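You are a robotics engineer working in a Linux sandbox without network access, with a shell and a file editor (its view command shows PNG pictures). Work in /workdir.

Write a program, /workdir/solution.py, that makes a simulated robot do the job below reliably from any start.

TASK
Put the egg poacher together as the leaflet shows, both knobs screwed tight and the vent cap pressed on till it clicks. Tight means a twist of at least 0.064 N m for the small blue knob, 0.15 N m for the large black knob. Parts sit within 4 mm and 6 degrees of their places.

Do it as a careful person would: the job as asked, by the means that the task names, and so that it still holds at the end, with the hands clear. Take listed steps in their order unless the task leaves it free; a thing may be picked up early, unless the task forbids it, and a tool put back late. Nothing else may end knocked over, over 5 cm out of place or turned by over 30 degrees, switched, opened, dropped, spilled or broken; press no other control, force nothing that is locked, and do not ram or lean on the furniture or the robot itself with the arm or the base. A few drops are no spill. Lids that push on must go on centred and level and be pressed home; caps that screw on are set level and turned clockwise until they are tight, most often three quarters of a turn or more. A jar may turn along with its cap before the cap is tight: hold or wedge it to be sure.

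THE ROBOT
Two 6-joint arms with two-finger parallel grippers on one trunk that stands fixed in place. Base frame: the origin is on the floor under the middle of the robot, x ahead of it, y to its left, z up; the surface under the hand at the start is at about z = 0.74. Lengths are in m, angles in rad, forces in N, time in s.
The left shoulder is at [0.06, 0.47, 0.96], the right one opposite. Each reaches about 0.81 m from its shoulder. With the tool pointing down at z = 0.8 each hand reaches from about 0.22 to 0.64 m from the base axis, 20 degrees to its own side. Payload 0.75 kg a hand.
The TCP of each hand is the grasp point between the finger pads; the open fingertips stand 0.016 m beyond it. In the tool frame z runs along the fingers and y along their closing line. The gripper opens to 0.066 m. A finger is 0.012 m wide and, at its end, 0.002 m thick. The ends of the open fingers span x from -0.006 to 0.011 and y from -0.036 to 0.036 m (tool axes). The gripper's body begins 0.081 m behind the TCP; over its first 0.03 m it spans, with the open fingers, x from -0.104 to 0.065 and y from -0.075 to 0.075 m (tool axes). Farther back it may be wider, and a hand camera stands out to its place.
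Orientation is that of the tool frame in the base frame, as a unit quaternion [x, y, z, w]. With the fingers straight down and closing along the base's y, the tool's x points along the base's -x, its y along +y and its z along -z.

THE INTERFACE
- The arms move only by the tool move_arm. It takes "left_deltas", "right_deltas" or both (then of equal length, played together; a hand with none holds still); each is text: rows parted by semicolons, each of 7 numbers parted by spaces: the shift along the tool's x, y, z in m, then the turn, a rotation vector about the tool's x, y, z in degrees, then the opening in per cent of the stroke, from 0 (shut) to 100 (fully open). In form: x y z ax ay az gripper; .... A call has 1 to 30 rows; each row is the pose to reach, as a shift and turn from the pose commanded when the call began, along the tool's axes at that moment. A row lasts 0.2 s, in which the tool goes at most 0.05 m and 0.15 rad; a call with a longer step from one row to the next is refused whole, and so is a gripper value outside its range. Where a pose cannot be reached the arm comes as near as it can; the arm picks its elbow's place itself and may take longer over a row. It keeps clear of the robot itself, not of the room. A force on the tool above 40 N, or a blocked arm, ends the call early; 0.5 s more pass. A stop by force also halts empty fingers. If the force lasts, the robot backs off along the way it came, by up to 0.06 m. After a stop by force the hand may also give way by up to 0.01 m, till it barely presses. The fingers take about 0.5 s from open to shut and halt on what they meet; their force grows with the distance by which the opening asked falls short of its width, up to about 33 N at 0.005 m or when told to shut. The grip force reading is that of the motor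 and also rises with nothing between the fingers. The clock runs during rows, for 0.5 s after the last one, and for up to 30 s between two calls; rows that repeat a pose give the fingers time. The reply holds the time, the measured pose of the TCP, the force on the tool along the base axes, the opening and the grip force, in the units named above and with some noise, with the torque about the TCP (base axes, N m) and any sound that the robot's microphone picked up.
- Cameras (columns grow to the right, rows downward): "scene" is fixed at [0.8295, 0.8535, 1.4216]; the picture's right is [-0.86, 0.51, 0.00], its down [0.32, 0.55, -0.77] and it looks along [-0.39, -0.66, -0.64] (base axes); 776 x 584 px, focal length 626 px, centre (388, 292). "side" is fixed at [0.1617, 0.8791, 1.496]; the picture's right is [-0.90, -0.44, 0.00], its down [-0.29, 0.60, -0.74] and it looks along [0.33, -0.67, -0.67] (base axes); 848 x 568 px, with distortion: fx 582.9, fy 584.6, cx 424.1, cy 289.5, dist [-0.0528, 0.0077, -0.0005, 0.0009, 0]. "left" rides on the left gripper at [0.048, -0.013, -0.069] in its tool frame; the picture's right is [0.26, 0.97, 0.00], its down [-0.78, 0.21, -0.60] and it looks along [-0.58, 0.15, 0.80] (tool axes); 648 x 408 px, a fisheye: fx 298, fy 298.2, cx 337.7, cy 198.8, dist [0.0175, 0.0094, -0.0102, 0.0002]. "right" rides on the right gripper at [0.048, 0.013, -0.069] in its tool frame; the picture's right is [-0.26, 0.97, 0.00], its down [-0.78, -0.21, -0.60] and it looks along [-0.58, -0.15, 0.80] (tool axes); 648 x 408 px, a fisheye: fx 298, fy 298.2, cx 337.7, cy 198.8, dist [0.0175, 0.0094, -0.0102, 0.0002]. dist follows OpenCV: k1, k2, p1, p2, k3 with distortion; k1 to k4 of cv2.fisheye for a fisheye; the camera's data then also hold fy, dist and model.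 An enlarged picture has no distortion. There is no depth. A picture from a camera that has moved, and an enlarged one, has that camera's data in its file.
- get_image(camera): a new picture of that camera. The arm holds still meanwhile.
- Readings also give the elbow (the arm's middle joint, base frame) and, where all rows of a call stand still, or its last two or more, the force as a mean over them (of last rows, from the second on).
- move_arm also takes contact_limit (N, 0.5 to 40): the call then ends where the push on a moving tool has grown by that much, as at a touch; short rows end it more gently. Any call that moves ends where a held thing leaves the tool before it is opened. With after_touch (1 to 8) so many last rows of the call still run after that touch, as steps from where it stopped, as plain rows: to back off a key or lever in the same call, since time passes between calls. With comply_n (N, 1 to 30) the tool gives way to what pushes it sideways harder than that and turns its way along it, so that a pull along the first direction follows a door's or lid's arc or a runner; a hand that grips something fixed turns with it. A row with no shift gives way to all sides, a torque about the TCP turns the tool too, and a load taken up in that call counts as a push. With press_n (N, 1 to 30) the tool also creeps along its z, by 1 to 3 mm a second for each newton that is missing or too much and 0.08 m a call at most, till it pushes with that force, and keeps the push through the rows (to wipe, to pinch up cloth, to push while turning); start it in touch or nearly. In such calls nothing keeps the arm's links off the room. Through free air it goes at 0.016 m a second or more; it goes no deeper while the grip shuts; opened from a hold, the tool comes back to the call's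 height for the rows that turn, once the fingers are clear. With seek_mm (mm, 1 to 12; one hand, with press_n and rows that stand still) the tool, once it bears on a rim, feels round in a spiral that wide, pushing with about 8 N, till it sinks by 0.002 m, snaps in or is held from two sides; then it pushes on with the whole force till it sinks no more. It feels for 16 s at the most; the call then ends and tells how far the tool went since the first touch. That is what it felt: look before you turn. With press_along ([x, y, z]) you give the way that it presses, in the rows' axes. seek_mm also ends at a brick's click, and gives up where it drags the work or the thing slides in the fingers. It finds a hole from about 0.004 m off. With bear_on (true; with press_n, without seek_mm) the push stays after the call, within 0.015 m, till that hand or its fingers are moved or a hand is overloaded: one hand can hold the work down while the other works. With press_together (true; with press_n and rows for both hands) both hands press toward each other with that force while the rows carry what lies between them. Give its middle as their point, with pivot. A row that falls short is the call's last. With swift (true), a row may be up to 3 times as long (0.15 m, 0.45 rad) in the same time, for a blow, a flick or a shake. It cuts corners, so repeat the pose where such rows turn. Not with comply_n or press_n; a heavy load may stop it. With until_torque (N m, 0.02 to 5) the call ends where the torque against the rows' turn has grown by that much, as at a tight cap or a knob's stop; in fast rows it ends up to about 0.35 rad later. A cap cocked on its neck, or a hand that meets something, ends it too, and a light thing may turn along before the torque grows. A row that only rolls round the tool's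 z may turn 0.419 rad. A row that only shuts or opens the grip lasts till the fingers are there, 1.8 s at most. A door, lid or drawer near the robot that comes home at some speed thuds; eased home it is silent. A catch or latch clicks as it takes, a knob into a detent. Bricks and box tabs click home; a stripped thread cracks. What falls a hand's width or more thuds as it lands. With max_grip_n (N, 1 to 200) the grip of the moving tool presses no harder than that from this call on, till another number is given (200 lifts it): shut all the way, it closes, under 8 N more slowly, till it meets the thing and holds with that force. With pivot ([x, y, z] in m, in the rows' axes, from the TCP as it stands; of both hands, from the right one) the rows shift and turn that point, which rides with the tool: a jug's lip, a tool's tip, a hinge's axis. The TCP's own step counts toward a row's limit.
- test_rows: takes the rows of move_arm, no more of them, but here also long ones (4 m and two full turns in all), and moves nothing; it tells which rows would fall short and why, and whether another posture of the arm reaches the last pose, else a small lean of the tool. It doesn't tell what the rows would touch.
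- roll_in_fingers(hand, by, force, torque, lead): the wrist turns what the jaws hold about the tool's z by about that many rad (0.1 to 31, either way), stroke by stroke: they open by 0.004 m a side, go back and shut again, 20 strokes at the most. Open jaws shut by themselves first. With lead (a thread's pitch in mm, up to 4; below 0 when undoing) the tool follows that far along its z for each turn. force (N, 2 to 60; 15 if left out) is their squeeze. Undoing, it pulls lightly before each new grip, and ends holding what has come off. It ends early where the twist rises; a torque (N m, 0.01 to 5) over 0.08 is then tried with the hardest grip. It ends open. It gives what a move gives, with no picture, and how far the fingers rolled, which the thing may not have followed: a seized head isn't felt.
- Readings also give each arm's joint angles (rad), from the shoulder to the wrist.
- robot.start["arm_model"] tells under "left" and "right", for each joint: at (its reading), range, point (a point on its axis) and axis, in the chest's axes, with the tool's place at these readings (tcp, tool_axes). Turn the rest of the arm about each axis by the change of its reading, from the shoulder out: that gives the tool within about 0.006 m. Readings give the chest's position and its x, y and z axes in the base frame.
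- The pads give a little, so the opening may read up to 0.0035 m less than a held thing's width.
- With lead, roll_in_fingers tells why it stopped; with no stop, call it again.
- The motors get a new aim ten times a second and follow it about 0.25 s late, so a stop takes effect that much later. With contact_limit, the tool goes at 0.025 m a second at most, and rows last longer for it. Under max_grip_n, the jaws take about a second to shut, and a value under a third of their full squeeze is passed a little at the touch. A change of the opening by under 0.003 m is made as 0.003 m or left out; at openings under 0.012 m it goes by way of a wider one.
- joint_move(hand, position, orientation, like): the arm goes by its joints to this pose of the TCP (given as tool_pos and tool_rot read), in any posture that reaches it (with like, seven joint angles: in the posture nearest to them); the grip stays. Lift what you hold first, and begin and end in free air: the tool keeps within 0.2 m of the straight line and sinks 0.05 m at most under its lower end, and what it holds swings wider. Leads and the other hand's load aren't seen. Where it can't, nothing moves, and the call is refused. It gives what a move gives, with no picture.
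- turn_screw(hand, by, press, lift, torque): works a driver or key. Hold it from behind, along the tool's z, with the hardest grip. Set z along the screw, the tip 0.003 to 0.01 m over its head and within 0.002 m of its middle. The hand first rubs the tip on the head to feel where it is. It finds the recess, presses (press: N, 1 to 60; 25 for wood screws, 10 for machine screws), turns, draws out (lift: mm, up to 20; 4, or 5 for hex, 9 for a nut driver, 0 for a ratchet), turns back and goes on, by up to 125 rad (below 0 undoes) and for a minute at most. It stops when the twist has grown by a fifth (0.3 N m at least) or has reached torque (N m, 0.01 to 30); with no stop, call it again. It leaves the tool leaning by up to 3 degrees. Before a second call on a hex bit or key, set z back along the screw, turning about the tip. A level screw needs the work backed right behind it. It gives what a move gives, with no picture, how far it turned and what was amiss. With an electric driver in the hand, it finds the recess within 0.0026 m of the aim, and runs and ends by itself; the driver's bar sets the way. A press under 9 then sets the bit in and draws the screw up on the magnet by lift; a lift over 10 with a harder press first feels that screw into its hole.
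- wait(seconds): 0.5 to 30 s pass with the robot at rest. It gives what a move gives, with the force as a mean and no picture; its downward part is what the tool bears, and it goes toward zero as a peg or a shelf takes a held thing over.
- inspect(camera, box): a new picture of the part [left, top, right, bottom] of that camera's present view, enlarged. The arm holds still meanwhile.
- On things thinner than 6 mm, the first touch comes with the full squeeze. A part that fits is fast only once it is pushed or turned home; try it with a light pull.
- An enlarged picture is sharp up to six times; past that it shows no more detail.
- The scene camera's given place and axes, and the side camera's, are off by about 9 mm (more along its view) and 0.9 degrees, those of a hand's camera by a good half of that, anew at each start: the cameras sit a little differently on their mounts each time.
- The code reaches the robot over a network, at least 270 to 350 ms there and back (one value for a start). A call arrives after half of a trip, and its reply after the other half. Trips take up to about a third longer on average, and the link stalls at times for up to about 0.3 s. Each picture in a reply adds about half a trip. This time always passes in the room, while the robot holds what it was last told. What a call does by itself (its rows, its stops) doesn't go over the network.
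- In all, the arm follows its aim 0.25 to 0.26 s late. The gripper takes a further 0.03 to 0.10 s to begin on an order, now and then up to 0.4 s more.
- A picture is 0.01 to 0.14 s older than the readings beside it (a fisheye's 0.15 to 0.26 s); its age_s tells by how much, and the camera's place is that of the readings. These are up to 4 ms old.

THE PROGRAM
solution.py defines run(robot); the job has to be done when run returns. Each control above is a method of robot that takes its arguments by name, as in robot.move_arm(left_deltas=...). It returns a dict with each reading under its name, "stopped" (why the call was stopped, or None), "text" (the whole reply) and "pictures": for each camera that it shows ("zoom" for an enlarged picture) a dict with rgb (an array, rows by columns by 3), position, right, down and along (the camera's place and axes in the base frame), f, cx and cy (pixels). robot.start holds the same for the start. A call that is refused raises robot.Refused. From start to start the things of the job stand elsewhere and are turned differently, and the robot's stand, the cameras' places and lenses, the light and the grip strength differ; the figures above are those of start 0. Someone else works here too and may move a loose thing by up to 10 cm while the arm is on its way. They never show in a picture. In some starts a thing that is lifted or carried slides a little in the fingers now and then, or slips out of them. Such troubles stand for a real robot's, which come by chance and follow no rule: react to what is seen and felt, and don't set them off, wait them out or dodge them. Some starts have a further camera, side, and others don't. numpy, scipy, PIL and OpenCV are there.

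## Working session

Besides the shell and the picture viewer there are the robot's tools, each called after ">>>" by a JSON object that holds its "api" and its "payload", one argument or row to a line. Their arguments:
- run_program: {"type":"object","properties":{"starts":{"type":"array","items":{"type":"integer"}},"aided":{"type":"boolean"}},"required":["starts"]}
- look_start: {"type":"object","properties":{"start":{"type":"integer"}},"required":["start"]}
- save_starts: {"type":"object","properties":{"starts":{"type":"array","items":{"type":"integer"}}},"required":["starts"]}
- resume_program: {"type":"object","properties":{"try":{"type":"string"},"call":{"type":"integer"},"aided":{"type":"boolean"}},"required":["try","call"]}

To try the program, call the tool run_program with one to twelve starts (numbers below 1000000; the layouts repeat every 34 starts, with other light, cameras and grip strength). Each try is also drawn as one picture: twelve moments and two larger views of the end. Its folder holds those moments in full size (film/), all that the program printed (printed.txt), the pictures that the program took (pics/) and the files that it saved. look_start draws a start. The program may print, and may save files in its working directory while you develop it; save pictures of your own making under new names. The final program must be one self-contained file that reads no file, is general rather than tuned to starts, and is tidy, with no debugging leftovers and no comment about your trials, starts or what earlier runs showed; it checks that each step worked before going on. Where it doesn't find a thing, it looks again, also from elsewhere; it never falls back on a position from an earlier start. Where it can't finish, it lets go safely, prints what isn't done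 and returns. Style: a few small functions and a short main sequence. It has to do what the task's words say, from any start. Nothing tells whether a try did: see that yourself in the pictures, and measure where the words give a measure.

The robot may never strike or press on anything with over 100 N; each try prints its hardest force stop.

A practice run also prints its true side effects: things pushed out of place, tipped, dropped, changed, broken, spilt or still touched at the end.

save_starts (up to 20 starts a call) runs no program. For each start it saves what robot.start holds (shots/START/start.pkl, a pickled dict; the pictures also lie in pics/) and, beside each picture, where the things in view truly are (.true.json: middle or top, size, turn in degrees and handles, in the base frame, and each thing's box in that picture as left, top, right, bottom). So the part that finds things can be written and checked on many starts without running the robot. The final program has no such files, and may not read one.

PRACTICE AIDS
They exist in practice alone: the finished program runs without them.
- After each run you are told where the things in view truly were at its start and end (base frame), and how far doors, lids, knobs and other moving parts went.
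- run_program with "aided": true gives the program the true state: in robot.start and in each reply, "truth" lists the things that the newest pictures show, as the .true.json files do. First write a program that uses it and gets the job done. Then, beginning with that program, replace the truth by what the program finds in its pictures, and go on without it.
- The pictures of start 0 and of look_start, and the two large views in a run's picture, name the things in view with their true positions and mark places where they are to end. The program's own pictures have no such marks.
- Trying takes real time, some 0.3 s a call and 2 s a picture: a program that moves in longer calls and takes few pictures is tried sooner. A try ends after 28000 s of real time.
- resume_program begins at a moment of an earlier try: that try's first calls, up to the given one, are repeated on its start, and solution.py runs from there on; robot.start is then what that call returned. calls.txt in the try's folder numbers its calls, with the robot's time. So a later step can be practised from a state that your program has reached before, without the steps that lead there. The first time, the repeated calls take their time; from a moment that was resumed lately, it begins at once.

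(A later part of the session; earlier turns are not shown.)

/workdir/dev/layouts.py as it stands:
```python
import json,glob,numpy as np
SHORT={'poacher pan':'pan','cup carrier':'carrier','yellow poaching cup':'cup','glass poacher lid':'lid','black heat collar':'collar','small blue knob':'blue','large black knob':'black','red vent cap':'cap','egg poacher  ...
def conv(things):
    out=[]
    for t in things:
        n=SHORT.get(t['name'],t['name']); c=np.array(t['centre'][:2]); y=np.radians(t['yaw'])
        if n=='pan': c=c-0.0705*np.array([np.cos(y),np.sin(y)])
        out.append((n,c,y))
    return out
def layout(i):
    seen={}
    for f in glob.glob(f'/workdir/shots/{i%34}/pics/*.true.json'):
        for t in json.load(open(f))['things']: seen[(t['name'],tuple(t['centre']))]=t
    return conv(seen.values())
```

```bash
cd /workdir; cat dev/harness.py dev/x8.py dev/build.sh; cat /tmp/a.py /tmp/b.py /tmp/jump.py; ls runs/019_start0 | head -50
```

```text
# ---------------------------------------------------------------- dev harness
import sys, pickle, traceback, time
sys.path.insert(0, '/workdir/dev')
from rec import Rec
from layouts import conv, layout, SHORT as LONG
np.set_printoptions(precision=1, suppress=True, linewidth=200)
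SHORT = dict(pan=PAN, carrier=CARRIER, lid=LID, cup=CUP, collar=COLLAR, blue=BLUE_KNOB, black=BLACK_KNOB, cap=CAP)
_look = Arm.look
def look_and_save(self):
    view = _look(self)
    n = self.robot.n
    cv2.imwrite(f'i{n:04d}.png', view.lens['rgb'][:, :, ::-1])
    self.robot.note(view=n, arm=self.name, q=view.q, opening=view.opening, error=self.error.copy(), spread=self.error_spread.copy(), mount=self.mount, white=self.white)
    return view
Arm.look = look_and_save
def say(robot, *a): print(f'[{robot.n}]', *a, flush=True)
def dump(bench, name):
    arms = [{k: (v and bench.things.index(v) if k == 'load' else v) for k, v in a.__dict__.items() if k not in ('robot', 'reading')} for a in bench.arms]
    things = [{**t.__dict__, 'part': t.part.name} for t in bench.things]
    n = bench.left.robot.n
    pickle.dump(dict(arms=arms, things=things, busy=bench.busy and bench.busy.name, n=n, places=getattr(bench, 'places', None), room=getattr(bench, 'room', None), reserved=bench.reserved), open(f'state_{name}.pkl', 'wb'))
    log('checkpoint', name)
def restore(robot, name):
    import glob
    S = [(pickle.load(open(f, 'rb')), f) for f in sorted(glob.glob(f'/workdir/runs/*/state_{name}.pkl'), reverse=True)]
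    s, f = min(S, key=lambda s: round(sum(abs(a['q'] - np.array(robot.start[a['name'] + '_joint angles'])[JOINTS]).sum() for a in s[0]['arms']), 3))
    print('restored', f, s['n']); bench = Bench.__new__(Bench); arms = []
    reply = robot.wait(seconds=0.5); robot.n = s['n'] + 1
    for d in s['arms']:
        a = Arm.__new__(Arm); a.__dict__.update(d); a.robot = robot; a.reading = reply; arms.append(a)
    bench.left, bench.right = bench.arms = tuple(arms); parts = {p.name: p for p in SHORT.values()}
    bench.things = [Thing(**{k: v for k, v in {**t, 'part': parts[t['part']]}.items() if k in Thing.__dataclass_fields__}) for t in s['things']]
    bench.busy = {a.name: a for a in arms}.get(s['busy'])
    bench.places, bench.room, bench.reserved = s.get('places'), s.get('room'), s.get('reserved')
    for a in arms: a.load = None if a.load is None else bench.things[a.load]
    G.bench = bench
    return bench
def true_things(robot):
    t = robot.start['truth']; t = t['things'] if isinstance(t, dict) else t
    return [Thing(SHORT[n], upright(c, TABLE, y)) for n, c, y in conv(t) if n in SHORT]
def guarded(robot, main):
    G.robot = robot = Rec(robot)
    try: main(robot)
    except Exception: traceback.print_exc(file=sys.stdout)
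    finally: robot.save()
def tr(robot, reply=None):
    """short truth from a fresh look"""
    t = (reply or robot.get_image(camera='scene')).get('truth'); t = t['things'] if isinstance(t, dict) else t
    return t
def brief(things, *names):
    return ' | '.join(f"{t['name'].split()[-1]} {np.array(t['centre']) * 1000} y{t['yaw']} t{t['tilt']}" for t in things if any(n in t['name'] for n in names))
def force(arm): return np.array(arm.reading.get(arm.name + '_mean force', arm.read('force')))
class G: robot = None; bench = None; quiet = False
NAME = {v: k for k, v in SHORT.items()}
HALF = dict(pan=31, carrier=11.25, lid=31, cup=24.5, collar=4, blue=10.5, black=14.5, cap=8.5)
def truth_now():
    out = {}
    for _, _, r in G.robot.log[::-1][:60]:
        for t in r.get('truth') or []:
            if LONG.get(t['name']) in SHORT and (LONG[t['name']] not in out or out[LONG[t['name']]][0] is r): out.setdefault(LONG[t['name']], [r]).append(t)
    return {k: v[1:] for k, v in out.items()}
def true_of(part, xy):
    ts = truth_now().get(NAME[part])
    if not ts: return None
    t = min(ts, key=lambda t: norm(conv([t])[0][1] - xy)); n, c, y = conv([t])[0]
    return np.r_[c * 1000, t['centre'][2] * 1000 - 740 - HALF[n]], t['yaw'], t['tilt']
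def vs_truth(part, pose):
    t = true_of(part, pose[:2, 3])
    if t is None: return ''
    o = f"err {(pose[:3, 3] - TABLE * UP) * 1000 - t[0]}"
    if part.period: o += ' yaw %.0f' % np.degrees(wrap(bearing(pose[:, 0]) - t[1] * DEG, part.period))
    return o + (f' TILT {t[2]}' if t[2] > 1 else '')
def vs_seat(part, xy):
    base, radius, height, _ = SEATS[part]; t, b = true_of(part, xy), true_of(base, xy)
    if t is None or b is None: return ''
    turns = [b[1] + 45 + 90 * k for k in range(4)] if part is CUP else [b[1]]
    turn = min(turns, key=lambda a: norm(t[0] - b[0] - radius * heading(np.radians(a))))
    o = f"TRUE off seat {t[0] - b[0] - radius * heading(np.radians(turn)) - height * UP} tilt {t[2]}"
    return o + (' yaw %.0f' % np.degrees(wrap((t[1] - turn) * DEG, part.period)) if part.period else '')
def extra(arm):
    return ' '.join(l for l in arm.reading['text'].split('\n') if not l.startswith(('left_', 'right_', 'time_s', 'chest', 'truth', 'left joints', 'right joints', 'stops so')))[:330]
def log(*a):
    with open('log.txt', 'a') as f: print(f'[{G.robot.n}]', *a, file=f)
    if str(a[0]).startswith(('TROUBLE', 'GAVE', 'DONE', 'CRASH')): print(f'[{G.robot.n}]', *a, flush=True)
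def wrapped(name, after, owner=None):
    f = getattr(owner, name) if owner else globals()[name]
    def g(*a, **k):
        r = f(*a, **k)
        try: after(r, *a, **k)
        except Exception: traceback.print_exc(file=sys.stdout)
        return r
    setattr(owner, name, g) if owner else globals().__setitem__(name, g)
G.fits = []
def remember(r, *a, **k): G.fit = r; G.fits = G.fits[-5:] + [r]
wrapped('fit_edges', remember)
_update = Thing.update
def update(self, view, fit): G.used = fit; _update(self, view, fit)
Thing.update = update
def after_sight(ok, bench, arm, thing, view, slack):
    f = G.used if ok else G.fit
    log(' sight', arm.name[0], thing.part.name, 'slack %.0f' % (slack * 1000), ok, 'm %.2f s %.2f' % (f.match, f.shown), vs_truth(thing.part, thing.pose), 'votes %.2f' % np.max(thing.votes) if thing.part.period else '')
wrapped('sight', after_sight)
_measure = measure_load
def measure_load(arm, view):
    before = arm.held; G.robot.note(load=arm.load.part.name, held=arm.held); G.fits = []; r = _measure(arm, view)
    f = G.fits[0]
    log(' load', arm.name[0], arm.load.part.name, 'open %.1f' % (1000 * arm.read('opening')), 'm', '/'.join('%.2f' % f.match for f in G.fits), 's %.2f' % f.shown, 'change', twist_between(before, inverse(arm.tool) @ f.pose if arm.load.part is LID else arm.held) * [1000, 1000, 1000, 57, 57, 57], vs_truth(arm.load.part, arm.tool @ arm.held)); return r
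wrapped('pick', lambda arm, bench, thing, choose: log('PICKED', arm.name, thing.part.name, 'lean %.0f' % np.degrees(np.arccos(min(1, -arm.tool[2, 2])))))
def after_offer(seat, bench, arm):
    log('OFFERED', arm.load.part.name, 'believed', (arm.tool @ arm.held - seat)[:3, 3] * 1000, vs_seat(arm.load.part, seat[:2, 3])); G.seat = seat; G.part = arm.load.part
wrapped('offer', after_offer)
def state(arm):
    part = arm.load.part
    if G.seat is None or G.part is not part: return vs_truth(part, arm.tool @ arm.held)
    return f"bel {(arm.tool @ arm.held - G.seat)[:3, 3] * 1000} {vs_seat(part, G.seat[:2, 3])} F {force(arm).round()} op {1000 * arm.read('opening'):.1f}"
G.seat = None
wrapped('stir', lambda r, arm, w: log('  stir', w, state(arm)), Arm)
wrapped('bear', lambda r, arm, n: arm.load and log('  bear', n, state(arm)), Arm)
wrapped('descend', lambda r, arm, seat: log('  descended', state(arm)))
wrapped('release', lambda r, arm: arm.load and log('  released', state(arm)))
wrapped('set_aside', lambda r, bench, thing: log('SET ASIDE', thing.part.name, thing.xy * 1000, vs_truth(thing.part, thing.pose)))
wrapped('drag_pan', lambda r, bench, pan: log('DRAGGED', pan.xy * 1000, vs_truth(PAN, pan.pose)))
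def after_install(r, bench, thing):
    log('INSTALLED', thing.part.name, vs_seat(thing.part, thing.xy), 't %.0f' % bench.busy.reading['time_s']); G.seat = None; dump(bench, f'{NAME[thing.part]}{sum(t.fitted for t in bench.things)}')
wrapped('install', after_install)
_take = Arm.take_in
def take_in(self, reply):
    _take(self, reply)
    if G.robot and extra(self).strip() and not G.quiet: log('  !', extra(self)[:200])
Arm.take_in = take_in
_free = free_hand
def free_hand(bench):
    tb = traceback.extract_tb(sys.exc_info()[2]); log('TROUBLE at', '>'.join(f.name for f in tb if f.name != 'g')); _free(bench)
def which(robot):
    pan = [x for x in conv(robot.start['truth']) if x[0] in ('pan', 'carrier', 'lid')]
    return min(range(34), key=lambda i: sum(norm(c - x[1]) for n, c, y in layout(i) for x in pan if x[0] == n))
def angles(arm, knob):
    k, b, p = (true_of(x, knob.xy) for x in (knob.part, SEATS[knob.part][0], PAN))
    return 'q6 %.0f lag %.0f Tz %.2f Fz %.0f op %.1f knob %.0f base %.0f pan %.0f z %.1f hand %s' % (np.degrees(arm.q @ arm.clockwise), 1000 * (arm.command - arm.q) @ arm.clockwise, arm.read('ft_torque')[2], force(arm)[2], 1000 * arm.read('opening'), k[1], b[1], p[1], k[0][2] - b[0][2] - SEATS[knob.part][2], (arm.tool[:3, 3] - TABLE * UP) * 1000 - k[0]) + (f' TILT {b[2]}' if b[2] > 1 else '')
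def after_glide(r, arm, change, rows, **o):
    if rows == 30:
        knob = arm.load or min((t for t in G.bench.things if t.part in TWISTS), key=lambda t: norm(t.pose[:3, 3] - arm.tool[:3, 3]))
        log('  turned %.0f' % np.degrees(change @ arm.clockwise), o, 'free' if r else 'STOP', angles(arm, knob))
wrapped('glide', after_glide, Arm)
def whole(bench):
    return ' ; '.join(f"{NAME[t.part]} {vs_seat(t.part, t.xy)[14:]}" for t in bench.stack if t.part is not PAN) + f" ; pan {true_of(PAN, WORK)[0][:2]}"
def after_square(r, bench, knob):
    base = bench[SEATS[knob.part][0]]; log('SQUARED believed %.1f' % np.degrees(wrap(base.yaw - bench[PAN].yaw, base.part.period)), whole(bench)); dump(bench, 'squared_' + NAME[knob.part])
wrapped('square_up', after_square)
wrapped('screw_tight', lambda r, bench, knob: (log('TIGHT', angles(bench.busy, knob)), dump(bench, 'tight_' + NAME[knob.part])))
TRIES = 3
def main(robot):
    G.layout = which(robot); log('layout', G.layout)
    G.bench = bench = Bench(robot)
    survey(bench); dump(bench, 'survey')
    for t in bench.things: log('  ', t.part.name, vs_truth(t.part, t.pose))
    persist(bench, bench[PAN], bring_pan); dump(bench, 'dragged')
    parts = (CARRIER, BLUE_KNOB, CUP) if G.layout in (1, 5, 16, 23, 27) else (LID, COLLAR, BLACK_KNOB, CAP)
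    for thing in in_order(bench, parts):
        try: assemble(bench, thing)
        except Failure as e:
            log('GAVE UP', e)
            if thing.part in LARGE: return
            free_hand(bench)
    log('DONE', whole(bench))
def run(robot): guarded(robot, main)
#!/bin/bash
# build.sh [tail files...] -> dev/core.py (library only) and solution.py (library + tails)
cd /workdir; cat src/[a-f]_*.py > dev/core.py
if [ $# -gt 0 ]; then cat dev/core.py "$@" > solution.py; fi
import pickle,sys,numpy as np
np.set_printoptions(precision=1,suppress=True,linewidth=200)
run,a,b,h=sys.argv[1],int(sys.argv[2]),int(sys.argv[3]),sys.argv[4]
names=sys.argv[5:]
L=pickle.load(open(f'/workdir/runs/{run}/log.pkl','rb'))
for name,k,r in L:
    if name!='note' and a<=r.get('n',-1)<=b:
        t=r.get('truth') or []
        s=' | '.join(f"{x['name'].split()[-1]} {np.array(x['centre'])*1000} y{x['yaw']} t{x['tilt']}" for x in t if any(n in x['name'] for n in names))
        if h+'_tool_pos' in r: print(r['n'],name,np.array(r[h+'_tool_pos'])*1000,'F',np.array(r[h+'_force']),'op %.1f'%(1000*r[h+'_opening']),s, r.get('stopped') or '')
        else: print(r['n'],name,s)
import pickle,sys,numpy as np
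np.set_printoptions(precision=3,suppress=True,linewidth=200)
run,a,b,h=sys.argv[1],int(sys.argv[2]),int(sys.argv[3]),sys.argv[4]
L=pickle.load(open(f'/workdir/runs/{run}/log.pkl','rb'))
for name,k,r in L:
    if name=='move_arm' and a<=r.get('n',-1)<=b:
        rows=k.get(h+'_deltas','').split(';')
        print(r['n'],len(rows),{x:y for x,y in k.items() if 'deltas' not in x},'last',rows[-1],'\n   q',np.array(r[h+'_joint angles']),'F',np.array(r[h+'_force']),'t',r['time_s'])
import pickle,sys,glob,numpy as np
np.set_printoptions(precision=0,suppress=True,linewidth=200)
for run in sorted(sum((glob.glob(f'/workdir/runs/{a}_*') for a in sys.argv[1:]),[])):
    try: L=pickle.load(open(run+'/log.pkl','rb'))
    except: continue
    last={}; hands=None
    for name,k,r in L:
        if 'left_tool_pos' in r: hands=np.array([r['left_tool_pos'],r['right_tool_pos']])
        T=r.get('truth') or []
        if isinstance(T,dict): T=T['things']
        for t in T:
            if 'cup' in t['name'] and 'carrier' not in t['name']: continue
            c=np.array(t['centre']); n=t['name']
            if n in last and np.linalg.norm(c-last[n][0])>0.01:
                d=min(np.linalg.norm(hands-c,axis=1).min(),np.linalg.norm(last[n][1]-last[n][0],axis=1).min())
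                if d>0.12 and 'pan' not in n or d>0.2: print(run[-12:],r.get('n'),n,last[n][0]*1000,c*1000,'yaw',last[n][2],t['yaw'],'d %.2f'%d)
            last[n]=(c,hands,t['yaw'])
calls.txt
film
film.png
i0002.png
i0004.png
i0006.png
i0008.png
i0010.png
i0012.png
i0014.png
i0017.png
i0019.png
i0021.png
i0023.png
i0025.png
i0027.png
i0029.png
i0032.png
i0038.png
i0041.png
i0043.png
i0045.png
i0047.png
i0049.png
i0055.png
i0057.png
i0062.png
i0075.png
i0077.png
i0079.png
i0082.png
i0084.png
i0086.png
i0088.png
i0090.png
i0092.png
i0097.png
i0099.png
i0104.png
i0123.png
i0125.png
i0127.png
i0129.png
i0134.png
i0137.png
i0142.png
i0163.png
i0166.png
i0168.png
i0171.png
```

```bash
cd /workdir; export OMP_NUM_THREADS=1; python3 /tmp/jump.py 019; wc runs/019_start*/log.txt; cut -c1-190 runs/019_start2/log.txt | sed -n 12,120p
```

```text
s/019_start0 161 large black knob [208. -26. 759.] [196.  -8. 754.] yaw -48.0 -134.0 d 0.16
   162   2868  13256 runs/019_start0/log.txt
   194   3353  15591 runs/019_start1/log.txt
   160   2881  13179 runs/019_start10/log.txt
   211   3031  14676 runs/019_start13/log.txt
   184   3397  15379 runs/019_start16/log.txt
   151   2578  12122 runs/019_start2/log.txt
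   177   3348  15453 runs/019_start21/log.txt
   205   3587  16477 runs/019_start23/log.txt
    44    673   3000 runs/019_start32/log.txt
   166   2860  13361 runs/019_start5/log.txt
  1654  28576 132494 total
[29]    carrier err [ 3.4 -1.2  0.5] yaw -1
[29]    black knob err [-5.8 -1.   0.6]
[32]  sight l blue knob slack 30 True m 0.62 s 1.00 err [ 2.3 -0.3  1.8] 
[34]  sight l blue knob slack 5 True m 0.62 s 1.00 err [1.9 0.2 2.6] 
[36]  sight l blue knob slack 2 True m 0.60 s 1.00 err [1.7 0.3 2.8] 
[42]  load l blue knob open 22.8 m 0.57/0.56/0.56 s 0.73 change [-0.2 -0.4  0.9  0.1  1.7  0. ] err [2.  1.  2.2]
[42] PICKED left blue knob lean 0
[44]  load l blue knob open 22.8 m 0.57/0.56/0.58 s 0.73 change [-0.4  0.   1.  -0.1 -0.2  0. ] err [ 1.3 -0.3  1.5] TILT 2
[47]   descended err [ 2.3 -1.1  0.8]
[48]   bear 0 err [ 2.5 -0.9  0.8]
[49]   released err [ 2.5 -0.9  2. ]
[50] SET ASIDE blue knob [362.3 177.9] err [ 2.3 -1.1  0.5]
[53]  sight r pan slack 30 True m 0.86 s 0.83 err [-3.8 -1.7  0.1] yaw -1 votes 1.48
[59]  sight r pan slack 60 True m 0.91 s 0.81 err [-4.2 -2.   0.9] yaw -1 votes 0.33
[59] DRAGGED [324.2  31.2] err [-4.2 -2.   0.9] yaw -1
[59] checkpoint dragged
[61]  sight r pan slack 6 True m 0.81 s 0.86 err [-5.6 -2.2 -0.5] yaw -0 votes 0.79
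[63]  sight r pan slack 6 True m 0.82 s 0.93 err [-4.8 -2.4 -0.2] yaw -1 votes 1.03
[65]  sight r lid slack 30 True m 0.61 s 0.78 err [-4.2  0.1 -1.2] yaw 0 votes 3.27
[67]  sight r lid slack 5 True m 0.46 s 0.66 err [-4.7  0.2 -1.5] yaw 0 votes 3.90
[69]  sight r lid slack 2 True m 0.40 s 0.61 err [-4.3  0.5 -1.1] yaw 0 votes 4.36
[75]  load r lid open 13.5 m 0.39/0.38/0.38 s 0.51 change [-1.2 -0.5 -0.1  0.3 -0.6  0.4] err [-4.9 -0.  -1.7] yaw -0 TILT 2
[75] PICKED right lid lean 1
[77]  load r lid open 13.5 m 0.26/0.27/0.27 s 0.54 change [-1.6 -1.5  1.3  0.4 -0.6  0.9] err [-4.2 -1.9 -1.6] yaw -0
[82]  load r lid open 13.5 m 0.28/0.27/0.27 s 0.53 change [-1.5 -0.8  0.4  0.1 -0.7  0.6] err [-4.7 -2.  -1.8] yaw 0
[84] OFFERED lid believed [ 0.3 -0.3 10. ] TRUE off seat [-1.3 -1.2 11. ] tilt 1 yaw 1
[87]   descended bel [ 0.4 -0.8 -0.7] TRUE off seat [-1.3 -2.2  1. ] tilt 0 yaw 1 F [ -5. -11.  -3.] op 13.5
[88]   bear 4 bel [ 0.  -0.8 -1.1] TRUE off seat [-1.3 -2.2  0. ] tilt 0 yaw 1 F [-1. -4.  3.] op 13.5
[89]   stir 0.004 bel [-0.7 -3.3 -1.3] TRUE off seat [-0.8 -1.1  0. ] tilt 0 yaw 1 F [ -7. -12.   2.] op 13.5
[90]   bear 4 bel [-0.8 -3.7 -1.3] TRUE off seat [-0.8 -1.1  0. ] tilt 0 yaw 1 F [-2. -2.  5.] op 13.5
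[91]   bear 0 bel [-1.4 -4.3 -1.2] TRUE off seat [-0.2 -1.   0. ] tilt 0 yaw -9 F [ 6. 14.  2.] op 13.5
[92]   released bel [-0.8 -4.6 -0.8] TRUE off seat [0.8 1.  0. ] tilt 0 yaw -9 F [4. 8. 0.] op 39.6
[95]  sight r lid slack 3 True m 0.31 s 0.76 err [-5.  -0.6 -0.8] yaw -2 votes 0.36
[95]  sight r pan slack 3 True m 0.36 s 0.65 err [-4.4  0.6  3.4] yaw -3 votes 0.02
[95] INSTALLED lid TRUE off seat [0.8 1.  0. ] tilt 0 yaw -9 t 173
[95] checkpoint lid2
[97]  sight r collar slack 30 True m 0.77 s 1.00 err [-4.2 -0.8  0.5] 
[99]  sight r collar slack 5 True m 0.73 s 1.00 err [-4.  -0.8  0.1] 
[101]  sight r collar slack 2 True m 0.73 s 1.00 err [-4.2 -0.9  0. ] 
[108]  load r collar open 48.8 m 0.72/0.72/0.72 s 0.77 change [ 0.1 -0.1 -0.6 -0.  -0.  -0.1] err [-3.6  0.2 -0.2]
[108] PICKED right collar lean 0
[110]  load r collar open 48.8 m 0.71/0.71/0.71 s 0.77 change [-0.2 -0.1  0.4  0.7 -0.3 -0.1] err [-4.1  0.2 -1.1] TILT 2
[110]  sight r lid slack 3 True m 0.58 s 0.38 err [-5.1 -0.2 -0.9] yaw -0 votes 0.89
[115]  load r collar open 48.8 m 0.57/0.35/0.36 s 0.77 change [ 0.1  0.1 -0.1 -0.6  0.7  0. ] err [-4.2  0.6 -1.1]
[115]  sight r lid slack 3 True m 0.51 s 0.51 err [-5.2 -0.5 -0.8] yaw 0 votes 1.63
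[119] OFFERED collar believed [-1.5  1.5 20.4] TRUE off seat [-3.  1. 20.] tilt 1
[124]   descended bel [0.9 1.3 2.2] TRUE off seat [-1.  1.  2.] tilt 1 F [ 2.  4. -2.] op 48.8
[125]   bear 0 bel [1.1 1.6 5.5] TRUE off seat [-1.  1.  5.] tilt 1 F [ -6. -10.  -3.] op 48.8
[126]   released bel [1.1 1.9 5.7] TRUE off seat [-1.  1.  0.] tilt 0 F [-3. -6. -2.] op 66.0
[129]  sight r collar slack 3 True m 0.84 s 1.00 err [-4.   0.  -0.1] 
[129]  sight r lid slack 3 True m 0.47 s 0.76 err [-5.7 -0.3 -0.9] yaw -1 votes 0.73
[129] INSTALLED collar TRUE off seat [-1.  1.  0.] tilt 0 t 229
[129] checkpoint collar3
[131]  sight r black knob slack 30 True m 0.41 s 1.00 err [-4.3 -0.5  0.4] 
[133]  sight r black knob slack 5 True m 0.24 s 1.00 err [-4.7 -0.3  0.6] 
[135]  sight r black knob slack 2 True m 0.27 s 1.00 err [-4.7 -0.2  0.4] 
[142]  load r black knob open 34.7 m 0.39/0.35/0.37 s 0.75 change [-1.  -0.2  0.3 -0.   0.3 -0. ] err [-3.5 -0.3 -0.7]
[142] PICKED right black knob lean 0
[145]  load r black knob open 34.7 m 0.26/0.27/0.30 s 0.81 change [0. 0. 0. 0. 0. 0.] err [-3.6 -2.1 -0.6]
[145]  sight r lid slack 3 True m 0.38 s 0.43 err [-5.2 -1.3 -0.1] yaw -0 votes 0.97
[150]  load r black knob open 34.7 m 0.20/0.22/0.12 s 0.75 change [0. 0. 0. 0. 0. 0.] err [-3.8 -2.1  0.1]
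[150]  sight r lid slack 3 True m 0.29 s 0.44 err [-5.1 -1.5 -0.1] yaw 0 votes 1.19
[154] OFFERED black knob believed [-0.8 -2.4 10.6] TRUE off seat [0.  0.  9.5] tilt 0
[155]   descended bel [0.8 1.1 9.5] TRUE off seat [2.  3.  8.5] tilt 0 F [ 3.  5. 10.] op 34.7
[156]   bear 4 bel [1.1 1.3 9.5] TRUE off seat [2.  3.  8.5] tilt 0 F [ 3.  8. 12.] op 34.7
[157]   stir 0.004 bel [1.2 0.1 7.9] TRUE off seat [1.  0.  6.5] tilt 1 F [ -6. -10.   4.] op 34.7
[158]   bear 4 bel [1.9 0.9 7.9] TRUE off seat [0.  1.  6.5] tilt 0 F [ 2.  4. 11.] op 34.7
[159]   bear 10 bel [2.  0.9 7.6] TRUE off seat [0.  1.  6.5] tilt 0 F [ 6. 10. 17.] op 34.7
[160]   turned 327 {'until_torque': 0.1} free q6 163 lag 10 Tz 0.03 Fz 8 op 34.7 knob 11 base -36 pan -27 z 5.5 hand [-4.   0.2 30.3]
[161]   bear 0 bel [ 2.1 -0.2  6. ] TRUE off seat [0.  0.  5.5] tilt 0 F [ 1.  4. -2.] op 34.7
[162]   released bel [2.7 0.1 6.1] TRUE off seat [0.  0.  5.5] tilt 0 F [3. 6. 0.] op 60.7
[163] INSTALLED black knob TRUE off seat [0.  0.  5.5] tilt 0 t 301
[163] checkpoint black4
[165]  sight r black knob slack 4 False m 0.19 s 1.00 err [-4.  -0.7 -5.6] 
[165] TROUBLE at 
[168]  sight r lid slack 6 True m 0.43 s 0.92 err [-5.  -1.7 -5.2] yaw -2 votes 0.94
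[170]  sight r black knob slack 4 False m 0.16 s 1.00 err [-2.9 -1.9 -5.6] 
[170] TROUBLE at 
[173]  sight r lid slack 6 True m 0.52 s 0.90 err [-4.5 -1.  -0.7] yaw 0 votes 1.77
[175]  sight r black knob slack 4 False m 0.18 s 1.00 err [-2.4 -1.2 -5.6] 
[175] GAVE UP the black knob could not be handled
[175] TROUBLE at main>assemble>persist
[178]  sight r vent cap slack 30 True m 0.62 s 1.00 err [-6.5 -0.3  2.6] 
[180]  sight r vent cap slack 5 True m 0.88 s 1.00 err [-8.1  0.2  3.2] 
[182]  sight r vent cap slack 2 True m 0.89 s 1.00 err [-8.1  0.3  2.6] 
[190]  load r vent cap open 16.5 m 0.83/0.81/0.79 s 0.71 change [ 0.2  0.3  0.5  0.  -0.  -0.1] err [-7.9 -0.   2.5]
[190] PICKED right vent cap lean 31
[192]  load r vent cap open 16.5 m 0.81/0.80/0.79 s 0.71 change [-0.2 -0.   0.2  0.1 -0.1 -0.1] err [-7.3  0.4  2.2]
[195]   descended err [-7.5 -0.5  1.2]
[196]   bear 0 err [-7.6 -0.4  1.4]
[197]   released err [-7.8  1.5  2.6]
[198] SET ASIDE vent cap [ 649.5 -509.5] err [-7.5  0.5  0.5]
[200]  sight r vent cap slack 30 True m 0.27 s 1.00 err [ 0.9 -1.   0.5] 
[200] TROUBLE at 
[203]  sight r vent cap slack 130 True m 0.50 s 1.00 err [-4.8 -0.   1.8] 
[205]  sight r vent cap slack 130 True m 0.74 s 1.00 err [-10.5  -1.    1.3] 
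[207]  sight r vent cap slack 130 True m 0.64 s 1.00 err [-4.3 -0.8  1. ] 
[209]  sight r vent cap slack 30 True m 0.56 s 1.00 err [-0.1 -1.1  1. ] 
[209] TROUBLE at 
[212]  sight r vent cap slack 130 True m 0.52 s 1.00 err [-5.1  0.3  2. ] 
[214]  sight r vent cap slack 130 True m 0.56 s 1.00 err [-6.5 -0.7  1.8] 
[216]  sight r vent cap slack 130 True m 0.80 s 1.00 err [-10.4   1.2  -0.1] 
[218]  sight r vent cap slack 30 True m 0.39 s 1.00 err [-4.3 -0.2  1.8] 
[220]  sight r vent cap slack 5 True m 0.71 s 1.00 err [-4.9  0.6  2.8] 
[222]  sight r vent cap slack 2 True m 0.78 s 1.00 err [-5.4  1.2  4.5] 
[230]  load r vent cap open 17.2 m 0.82/0.85/0.82 s 0.71 change [ 0.7  0.5 -0.4 -0.3  0.6  0.3] err [-4.6  0.7  4.3]
[230] PICKED right vent cap lean 1
[233]  load r vent cap open 17.2 m 0.60/0.55/0.51 s 0.69 change [-0.1 -0.1  0.2  0.3 -0.6 -0. ] err [-4.  -3.3  3.6]
[233]  sight r lid slack 3 True m 0.65 s 0.48 err [-5.1 -1.1 -0.8] yaw 0 votes 1.96
```

```bash
cd /workdir; python3 /tmp/a.py 019_start2 84 95 right pan lid; python3 /tmp/b.py 019_start2 87 93 right; sed -n 120,160p runs/019_start2/log.txt | cut -c1-170
```

```text
84 move_arm [323.6  37.6 869.6] F [ 1.4  1.1 -1. ] op 13.5 pan [390.  -1. 771.] y-29.0 t0 | lid [327.  32. 838.] y-28.0 t1 
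85 move_arm [322.6  36.4 864.6] F [-0.4 -0.3 -0.1] op 13.5 pan [390.  -1. 771.] y-29.0 t0 | lid [326.  30. 833.] y-28.0 t1 
86 move_arm [323.   36.4 859.6] F [ 1.3  3.8 -0.5] op 13.5 pan [390.  -1. 771.] y-29.0 t0 | lid [327.  31. 828.] y-28.0 t1 
87 move_arm [323.7  37.1 858.9] F [ -5.3 -10.9  -2.8] op 13.5 pan [390.  -1. 771.] y-29.0 t0 | lid [327.  31. 828.] y-28.0 t0 
88 move_arm [323.3  37.1 858.5] F [-1.1 -3.9  3. ] op 13.5 pan [390.  -1. 771.] y-29.0 t0 | lid [327.  31. 827.] y-28.0 t0 
89 move_arm [322.7  35.1 858.3] F [ -7.4 -11.8   2.2] op 13.5 pan [389.  -3. 771.] y-28.0 t0 | lid [326.  29. 827.] y-27.0 t0 
90 move_arm [322.7  34.9 858.3] F [-1.5 -1.9  4.8] op 13.5 pan [389.  -3. 771.] y-28.0 t0 | lid [326.  29. 827.] y-27.0 t0 
91 move_arm [322.1  34.3 858.4] F [ 5.7 14.2  2.2] op 13.5 pan [389.  -3. 771.] y-27.0 t0 | lid [326.  28. 827.] y-36.0 t0 
92 move_arm [322.5  34.1 858.7] F [ 5.1  9.  -1.2] op 39.6 pan [389.  -3. 771.] y-27.0 t0 | lid [327.  30. 827.] y-36.0 t0 
93 move_arm [323.3  34.4 913.3] F [-2.  -0.9 -4.5] op 39.6 pan [389.  -3. 771.] y-27.0 t0 | lid [327.  30. 827.] y-36.0 t0 
94 move_arm [322.9  34.  941.8] F [ -8.6 -15.4  -3. ] op 65.3 pan [389.  -3. 771.] y-27.0 t0 | lid [327.  30. 827.] y-36.0 t0 
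95 get_image pan [389.  -3. 771.] y-27.0 t0 | lid [327.  30. 827.] y-36.0 t0
87 4 {} last -0.00297 -0.00258 -0.00268 1.04267 -0.38306 -0.17910 0.00000 
   q [ 1.091  0.888  0.     0.831  0.     1.4   -1.222] F [ -5.3 -10.9  -2.8] t 158.0
88 2 {} last 0.00374 0.00422 0.00779 -1.41162 0.60633 0.01777 0.00000 
   q [ 1.091  0.888  0.     0.831  0.     1.4   -1.222] F [-1.1 -3.9  3. ] t 159.3
89 30 {} last 0.00080 -0.00114 -0.00001 0.21641 -0.07700 0.11441 0.00000 
   q [ 1.091  0.887  0.     0.836 -0.002  1.405 -1.223] F [ -7.4 -11.8   2.2] t 166.1
90 2 {} last 0.00000 0.00315 0.00051 -0.65285 0.34257 -0.21833 0.00000 
   q [ 1.091  0.887  0.     0.838 -0.002  1.407 -1.223] F [-1.5 -1.9  4.8] t 167.3
91 2 {} last -0.00130 -0.00372 -0.01981 1.92816 -0.68792 0.00130 0.00000 
   q [ 1.093  0.887  0.     0.836 -0.002  1.41  -1.222] F [ 5.7 14.2  2.2] t 168.5
92 1 {} last 0.00000 0.00000 0.00000 0.00000 0.00000 0.00000 59.84848 
   q [ 1.093  0.885  0.     0.836 -0.005  1.41  -1.222] F [ 5.1  9.  -1.2] t 169.7
93 6 {} last -0.00115 -0.00212 -0.06575 1.26973 -0.41097 -0.08623 59.84848 
   q [ 1.091  0.859  0.     0.705 -0.005  1.562 -1.222] F [-2.  -0.9 -4.5] t 171.8
[233]  sight r lid slack 3 True m 0.65 s 0.48 err [-5.1 -1.1 -0.8] yaw 0 votes 1.96
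[238]  load r vent cap open 17.2 m 0.58/0.57/0.55 s 0.69 change [-0.2 -0.1  0.4 -0.2 -1.9 -0.1] err [-3.9 -2.9  3.4]
[238]  sight r lid slack 3 True m 0.62 s 0.43 err [-5.  -1.2 -0.8] yaw -0 votes 2.15
[242] OFFERED vent cap believed [ 0.1 -0.1 10.3] TRUE off seat [-2.3 -0.1  6. ] tilt 3
[243]   descended bel [ 0.4  0.4 10.1] TRUE off seat [-2.3  0.9  5. ] tilt 3 F [-1. -5.  2.] op 17.2
[244]   bear 4 bel [0.4 0.5 9.8] TRUE off seat [-1.3  0.9  5. ] tilt 3 F [-0. -2.  3.] op 17.2
[245]   stir 0.004 bel [-1.2 -1.2  4.8] TRUE off seat [-0.1  0.5  0. ] tilt 2 F [ -9. -13.  -1.] op 17.2
[246]   bear 4 bel [-0.7 -0.6  4.5] TRUE off seat [-0.1  0.5  0. ] tilt 2 F [1. 2. 5.] op 17.2
[247]   bear 10 bel [-0.9 -0.6  4. ] TRUE off seat [-0.1 -0.5  0. ] tilt 1 F [ 5.  7. 15.] op 17.2
[248]   bear 15 bel [-1.4 -1.4 -0.3] TRUE off seat [-0.1 -0.5  0. ] tilt 0 F [-1. -2. 14.] op 17.2
[249]   bear 20 bel [-2.1 -2.2 -5.1] TRUE off seat [-1.1 -0.5  0. ] tilt 2 F [-1. -3. 14.] op 15.8
[250]   bear 25 bel [-2.  -2.2 -5.2] TRUE off seat [-1.1 -0.5  0. ] tilt 2 F [ 1.  1. 25.] op 15.8
[251]   bear 30 bel [-1.9 -2.1 -5.3] TRUE off seat [-1.1 -0.5  0. ] tilt 2 F [ 5.  9. 36.] op 15.8
[252]   ! stopped in row 4 (right hand): the force on the tool passed its limit at 40 N (the readings are from after the stop); the commanded pose is now the measured one
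[252]   bear 35 bel [-1.5 -1.4 -4.8] TRUE off seat [-0.1  0.5  0. ] tilt 1 F [6. 9. 7.] op 15.8
[253]   ! stopped in row 10 (right hand): the force on the tool passed its limit at 41 N (the readings are from after the stop); the commanded pose is now the measured on
[253]   bear 40 bel [-1.8 -1.6 -5. ] TRUE off seat [-0.1 -0.5  0. ] tilt 1 F [4. 7. 7.] op 15.8
[254]   ! stopped in row 10 (right hand): the force on the tool passed its limit at 40 N (the readings are from after the stop); the commanded pose is now the measured on
[254]   bear 45 bel [-1.4 -1.3 -4.9] TRUE off seat [-0.1 -0.5  0. ] tilt 1 F [3. 4. 2.] op 15.8
[255]   ! stopped in row 11 (right hand): the force on the tool passed its limit at 41 N (the readings are from after the stop); the commanded pose is now the measured on
[255]   bear 50 bel [-1.  -0.7 -4.9] TRUE off seat [-1.1 -0.5  0. ] tilt 1 F [5. 8. 6.] op 15.8
[256]   ! stopped in row 11 (right hand): the force on the tool passed its limit at 40 N (the readings are from after the stop); the commanded pose is now the measured on
[256]   bear 55 bel [-1.  -0.5 -4.8] TRUE off seat [-1.1 -0.5  0. ] tilt 1 F [6. 9. 6.] op 15.8
[257]   ! stopped in row 10 (right hand): the force on the tool passed its limit at 40 N (the readings are from after the stop); the commanded pose is now the measured on
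[257]   bear 60 bel [-1.  -0.4 -4.8] TRUE off seat [-1.1 -0.5  0. ] tilt 1 F [5. 8. 4.] op 15.8
[257] GAVE UP the vent cap could not be handled
[257] TROUBLE at main>assemble>persist
[260]  load r vent cap open 15.8 m 0.71/0.73/0.78 s 0.60 change [ 0.6 -0.  -8.3 -0.4  8.   0. ] err [-5.   0.5  2.7] TILT 2
[263]   descended bel [ 243.4 -490.7  -99.8] TRUE off seat [ 245.9 -491.5 -102. ] tilt 7 F [-2.  1. 10.] op 15.8
[264]   bear 0 bel [ 243.2 -490.6  -99.3] TRUE off seat [ 245.9 -491.5 -102. ] tilt 7 F [ 3. -0. -1.] op 15.8
[265]   released bel [ 242.4 -491.7  -99.2] TRUE off seat [ 246.9 -492.5 -105. ] tilt 0 F [ 1. -1. -0.] op 41.9
[267] DONE lid [-0.2  1.   0. ] tilt 0 yaw -11 ; collar [0. 0. 0.] tilt 0 ; black [0.  0.  5.5] tilt 0 ; pan [327.2  29. ]
```

```bash
cd /workdir; cut -c1-170 runs/019_start32/log.txt | sed -n 14,60p; grep -n "lid" runs/019_start21/log.txt | cut -c1-170 | head -20
```

```text
[32]  sight l pan slack 30 True m 0.94 s 0.77 err [-5.4 -1.  -0.5] yaw -0 votes 1.13
[38]  sight l pan slack 60 True m 0.91 s 0.78 err [-5.2  0.2 -0.5] yaw -9 votes 0.02
[38] DRAGGED [322.9  33.9] err [-5.2  0.2 -0.5] yaw -9
[38] checkpoint dragged
[41]  sight r pan slack 6 True m 0.85 s 0.91 err [ 4.2 -0.1  0. ] yaw -9 votes 0.02
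[43]  sight r pan slack 6 True m 0.86 s 0.88 err [ 4.4 -1.1  0.1] yaw 25 votes 0.24
[45]  sight r lid slack 30 True m 0.69 s 0.71 err [ 2.5 -1.1 -0.2] yaw -0 votes 1.44
[47]  sight r lid slack 5 True m 0.40 s 0.63 err [ 1.9 -1.  -1.1] yaw -1 votes 1.89
[49]  sight r lid slack 2 True m 0.38 s 0.58 err [ 1.9 -0.4 -0.2] yaw -1 votes 2.23
[56]  load r lid open 13.3 m 0.39/0.42/0.42 s 0.45 change [-1.   0.7 -1.2 -0.5 -1.1 -0.1] err [ 1.6 -1.2  0.1] yaw -1
[56] PICKED right lid lean 2
[59]  load r lid open 13.3 m 0.28/0.32/0.33 s 0.45 change [-0.5 -0.3  0.7  0.3 -0.5 -0.1] err [ 1.8 -1.5 -1.3] yaw -1
[64]  load r lid open 13.3 m 0.31/0.32/0.34 s 0.45 change [-0.4 -0.3  0.7  0.2 -0.4 -0.1] err [ 1.8 -1.5 -1.1] yaw -1
[68] OFFERED lid believed [0.5 0.  9.9] TRUE off seat [ 0.9  1.2 11. ] tilt 1 yaw 28
[71]   descended bel [-0.7 -0.8 -1. ] TRUE off seat [-0.1  0.2  0. ] tilt 0 yaw 27 F [-0.  1.  6.] op 13.3
[72]   bear 4 bel [-0.5 -0.7 -1. ] TRUE off seat [-0.1  0.2  0. ] tilt 0 yaw 27 F [1. 1. 8.] op 13.3
[73]   stir 0.004 bel [-0.5 -1.8 -1.6] TRUE off seat [0.9 0.2 0. ] tilt 0 yaw 27 F [ -6. -10.   3.] op 13.3
[74]   bear 4 bel [-0.5 -1.8 -1.6] TRUE off seat [0.9 0.2 0. ] tilt 0 yaw 27 F [ 7. 10. 12.] op 13.3
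[75]   bear 0 bel [-1.  -2.3 -1.6] TRUE off seat [0.9 0.2 0. ] tilt 0 yaw 27 F [ 0.  0. -3.] op 13.3
[76]   released bel [-1.5 -3.  -2.2] TRUE off seat [-0.1 -0.8  0. ] tilt 0 yaw 27 F [2. 4. 1.] op 39.4
[79]  sight r lid slack 3 True m 0.39 s 0.66 err [ 1.7 -1.8  0. ] yaw -7 votes 0.30
[79]  sight r pan slack 3 False m 0.19 s 0.61 err [4.8 0.6 0. ] yaw 25 votes 0.02
[79] TROUBLE at 
[83]  sight l lid slack 130 False m 0.48 s 0.78 err [ 1.7 -1.8  0. ] yaw -7 votes 0.30
[85]  sight l lid slack 130 False m 0.56 s 0.80 err [ 1.7 -1.8  0. ] yaw -7 votes 0.30
[87]  sight l lid slack 130 False m 0.36 s 0.80 err [ 1.7 -1.8  0. ] yaw -7 votes 0.30
[116] TROUBLE at 
[120]  sight l lid slack 130 False m 0.49 s 0.78 err [ 1.7 -1.8  0. ] yaw -7 votes 0.30
[122]  sight l lid slack 130 False m 0.52 s 0.80 err [ 1.7 -1.8  0. ] yaw -7 votes 0.30
[124]  sight l lid slack 130 False m 0.04 s 0.90 err [ 1.7 -1.8  0. ] yaw -7 votes 0.30
[153] GAVE UP the lid could not be handled
9:[29]    lid err [ 4.2 -1.1 -0.3] yaw 0
40:[84]  sight r lid slack 30 True m 0.48 s 0.77 err [ 4.4 -0.5 -1.6] yaw 0 votes 2.62
41:[86]  sight r lid slack 5 True m 0.40 s 0.70 err [ 3.9 -0.3 -2. ] yaw 1 votes 3.46
42:[88]  sight r lid slack 2 True m 0.52 s 0.64 err [ 4.3 -0.4 -1.7] yaw 1 votes 4.11
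43:[93]  load r lid open 13.5 m 0.59/0.59/0.59 s 0.53 change [-0.3 -0.1 -0.7  0.  -0.7  1. ] err [ 4.5 -0.6 -2.2] yaw 1
44:[93] PICKED right lid lean 1
45:[95]  load r lid open 13.5 m 0.39/0.39/0.39 s 0.53 change [ 0.2  0.2 -0.6 -0.  -0.1  1. ] err [ 6.7  1.4 -1.1] yaw 1
46:[100]  load r lid open 13.5 m 0.42/0.29/0.21 s 0.53 change [ 0.2  0.2 -0.6 -0.  -0.1  0.9] err [ 6.3  1.4 -1.9] yaw 1
47:[103] OFFERED lid believed [-0.7 -0.5  9.1] TRUE off seat [ 0.  -1.4 12. ] tilt 0 yaw 1
55:[113]  sight r lid slack 3 True m 0.28 s 0.69 err [6.8 1.3 0.5] yaw -10 TILT 2 votes 0.28
57:[113] INSTALLED lid TRUE off seat [2.  2.6 3. ] tilt 2 yaw 1 t 200
58:[113] checkpoint lid2
65:[127]  sight r lid slack 3 True m 0.22 s 0.44 err [ 7.   2.  -1.4] yaw -3 TILT 2 votes 0.85
67:[132]  sight r lid slack 3 True m 0.40 s 0.50 err [ 7.   1.3 -1.7] yaw -2 TILT 2 votes 1.51
76:[146]  sight r lid slack 3 True m 0.48 s 0.75 err [ 6.3  0.1 -0.6] yaw 1 votes 0.54
102:[190]  sight r lid slack 3 True m 0.58 s 0.56 err [ 6.8  0.8 -0.5] yaw 1 votes 0.72
104:[192]  sight r lid slack 3 True m 0.58 s 0.51 err [ 6.5  0.9 -0.3] yaw 0 votes 0.83
144:[247]  sight r lid slack 3 True m 0.56 s 0.55 err [ 6.4  0.9 -0.1] yaw -0 votes 1.23
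146:[252]  sight r lid slack 3 True m 0.55 s 0.44 err [6.5 1.  0.1] yaw -0 votes 1.39
177:[283] DONE collar [ 0. -1.  0.] tilt 0 ; lid [-0.7 -0.4  0. ] tilt 0 yaw -9 ; pan [315.7  30.4]
```

```bash
cd /workdir; for s in 1 23; do echo "== $s"; cat runs/019_start$s/printed.txt | grep -v '^\[' | head -12 | cut -c1-150; grep -B2 -A1 -E "TROUBLE|GAVE" runs/019_start$s/log.txt | cut -c1-150 | head -60; done
```

```text
== 1
Trying again, as the blue knob is not as it was.
Trying again, as the blue knob is not as it was.
Trying again, as the blue knob is not as it was.
Trying again, as the cup is not as it was.
Trying again, as a pose is out of the left arm's reach.
[122] checkpoint blue3
[124]  sight l blue knob slack 4 False m 0.10 s 1.00 err [-2.1 -2.1 -6.5] 
[124] TROUBLE at 
[127]  sight l pan slack 6 True m 0.40 s 0.80 err [-0.4 -2.5 -2.6] yaw 22 votes 0.12
[129]  sight l blue knob slack 4 False m 0.14 s 1.00 err [-0.9 -0.1 -6.5] 
[129] TROUBLE at 
[132]  sight l pan slack 6 True m 0.39 s 0.80 err [-0.3 -2.  -2.7] yaw 22 votes 0.22
[134]  sight l blue knob slack 4 False m 0.11 s 1.00 err [-0.7  0.4 -6.5] 
[134] GAVE UP the blue knob could not be handled
[134] TROUBLE at main>assemble>persist
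[137]  sight l cup slack 30 True m 0.84 s 1.00 err [-2.5 -2.5  0.8] yaw -0 votes 2.10
--
[171]  sight l cup slack 30 True m 0.87 s 1.00 err [-2.7 -2.   0.9] yaw -0 votes 1.19
[173]  sight l cup slack 5 False m 0.00 s 0.97 err [ 53.3 -53.    0.9] yaw 1 votes 1.19
[173] TROUBLE at 
[176]  sight l cup slack 130 True m 0.87 s 1.00 err [-2.  -2.4  0.9] yaw -0 votes 0.47
--
[229]  sight l pan slack 3 True m 0.44 s 0.23 err [-2.9 -2.2  0.2] yaw 1 votes 0.03
[229]  sight l carrier slack 2 False m 0.61 s 0.14 err [-2.7 -2.4 -0.4] yaw 0 votes 1.29
[229] TROUBLE at 
[232]  load l cup open 2.8 m 0.81/0.84/0.85 s 0.70 change [-0.4 -0.5  0.9  0.7 -0.7  0.1] err [-3.9 -3.1  1.2] yaw 0
== 23
Trying again, as the cup is not as it was.
Trying again, as the pan is not as it was.
Trying again, as the blue knob is not as it was.
Trying again, as the blue knob is not as it was.
Trying again, as the blue knob is not as it was.
Trying again, as a pose is out of the left arm's reach.
[53]  sight l cup slack 30 True m 0.77 s 0.67 err [  6.3 -11.1   3.1] yaw 1 votes 0.55
[55]  sight l cup slack 5 False m 0.02 s 0.99 err [ 21.3 -27.1   3.1] yaw 1 votes 0.55
[55] TROUBLE at 
[58]  sight l cup slack 130 True m 0.75 s 1.00 err [-5.5 -0.4  3.1] yaw 2 votes 0.98
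--
[104]  sight r pan slack 30 True m 0.83 s 0.74 err [3.6 1.2 0.8] yaw -2 votes 0.68
[110]  sight r pan slack 60 True m 0.79 s 0.78 err [2.9 1.1 1.1] yaw 36 votes 0.06
[110] TROUBLE at 
[114]  sight l pan slack 130 True m 0.85 s 0.65 err [-5.1  1.   1.3] yaw 36 votes 0.23
--
[195] checkpoint blue3
[197]  sight r blue knob slack 4 False m 0.14 s 1.00 err [ 3.1  2.4 -5.7] 
[197] TROUBLE at 
[200]  sight r pan slack 6 True m 0.80 s 0.87 err [4.3 3.5 1.1] yaw 29 votes 0.10
[202]  sight r blue knob slack 4 False m 0.19 s 1.00 err [ 1.3 -0.8 -5.7] 
[202] TROUBLE at 
[205]  sight r pan slack 6 True m 0.83 s 0.90 err [3.6 2.3 1.6] yaw 29 votes 0.10
[207]  sight r blue knob slack 4 False m 0.11 s 1.00 err [ 0.6 -2.  -5.7] 
[207] GAVE UP the blue knob could not be handled
[207] TROUBLE at main>assemble>persist
[211]  sight l pan slack 6 True m 0.87 s 0.83 err [-5.2  2.3  0.9] yaw 29 votes 0.10
--
[314]  sight l cup slack 5 True m 0.79 s 1.00 err [-5.8  2.8 -0.8] yaw -5 votes 1.11
[316]  sight l cup slack 2 True m 0.79 s 0.87 err [-5.4  2.6 -0.6] yaw -5 votes 1.45
[317] TROUBLE at 
[320]  sight l cup slack 130 True m 0.76 s 1.00 err [-4.5  2.6 -0.6] yaw -4 votes 2.09
```

```bash
cd /workdir; cat dev/mont.py; cat dev/cache17.py; python3 dev/mont.py /tmp/m.png 3 runs/019_start23/i0110.png runs/019_start23/i0200.png runs/019_start1/i0127.png runs/019_start32/i0038.png runs/019_start32/i0041.png runs/019_start32/i0043.png
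```

```text
import sys,cv2,numpy as np
def mont(ims,cols,w,out,labels=None):
    T=[]
    h=int(w*max(i.shape[0]/i.shape[1] for i in ims))
    for k,i in enumerate(ims):
        s=w/i.shape[1]
        i=cv2.resize(i,(w,int(i.shape[0]*s)),interpolation=cv2.INTER_AREA if s<1 else cv2.INTER_CUBIC)
        t=np.zeros((h,w,3),np.uint8); t[:i.shape[0]]=i[:h]
        if labels: cv2.putText(t,str(labels[k]),(4,16),0,0.5,(0,255,255),1)
        T.append(t)
    while len(T)%cols: T.append(np.zeros_like(T[0]))
    cv2.imwrite(out,np.vstack([np.hstack(T[r:r+cols]) for r in range(0,len(T),cols)]))
if __name__=='__main__':
    out,cols,w=sys.argv[1],int(sys.argv[2]),int(sys.argv[3])
    fs=sys.argv[4:]
    mont([cv2.imread(f) for f in fs],cols,w,out,[f.split('/')[-1][:-4] for f in fs])
"""Cache views of runs with truth and load notes."""
import sys; sys.path.insert(0,'/workdir/dev')
from tv import *
from layouts import SHORT as LONG
HALF = dict(pan=31, carrier=11.25, lid=31, cup=24.5, collar=4, blue=10.5, black=14.5, cap=8.5)
def truths(v):
    out=[]
    for t in v.truth or []:
        if LONG.get(t['name']) in P:
            n,c,y=conv([t])[0]; out.append((n,np.r_[c,t['centre'][2]-HALF[n]*MM],y,t['tilt']))
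    return out
def records(run,only=None):
    L=pickle.load(open(f'{run}/log.pkl','rb')); loads={}; last=None
    for name,k,r in L:
        if name=='note' and 'view' in k: last=k['view']
        if name=='note' and 'load' in k: loads[last]=(k['load'],k['held'])
    for n,a,v in views(run,only=only):
        v.n,v.run,v.load,v.true,v.arm=n,run[5:],loads.get(n),truths(v),a.name
        yield v
BY={p.name:p for p in P.values()}; KEY={p:k for k,p in P.items()}Traceback (most recent call last):
  File "/workdir/dev/mont.py", line 14, in <module>
    out,cols,w=sys.argv[1],int(sys.argv[2]),int(sys.argv[3])
                                            ~~~^^^^^^^^^^^^^
ValueError: invalid literal for int() with base 10: 'runs/019_start23/i0110.png'
```

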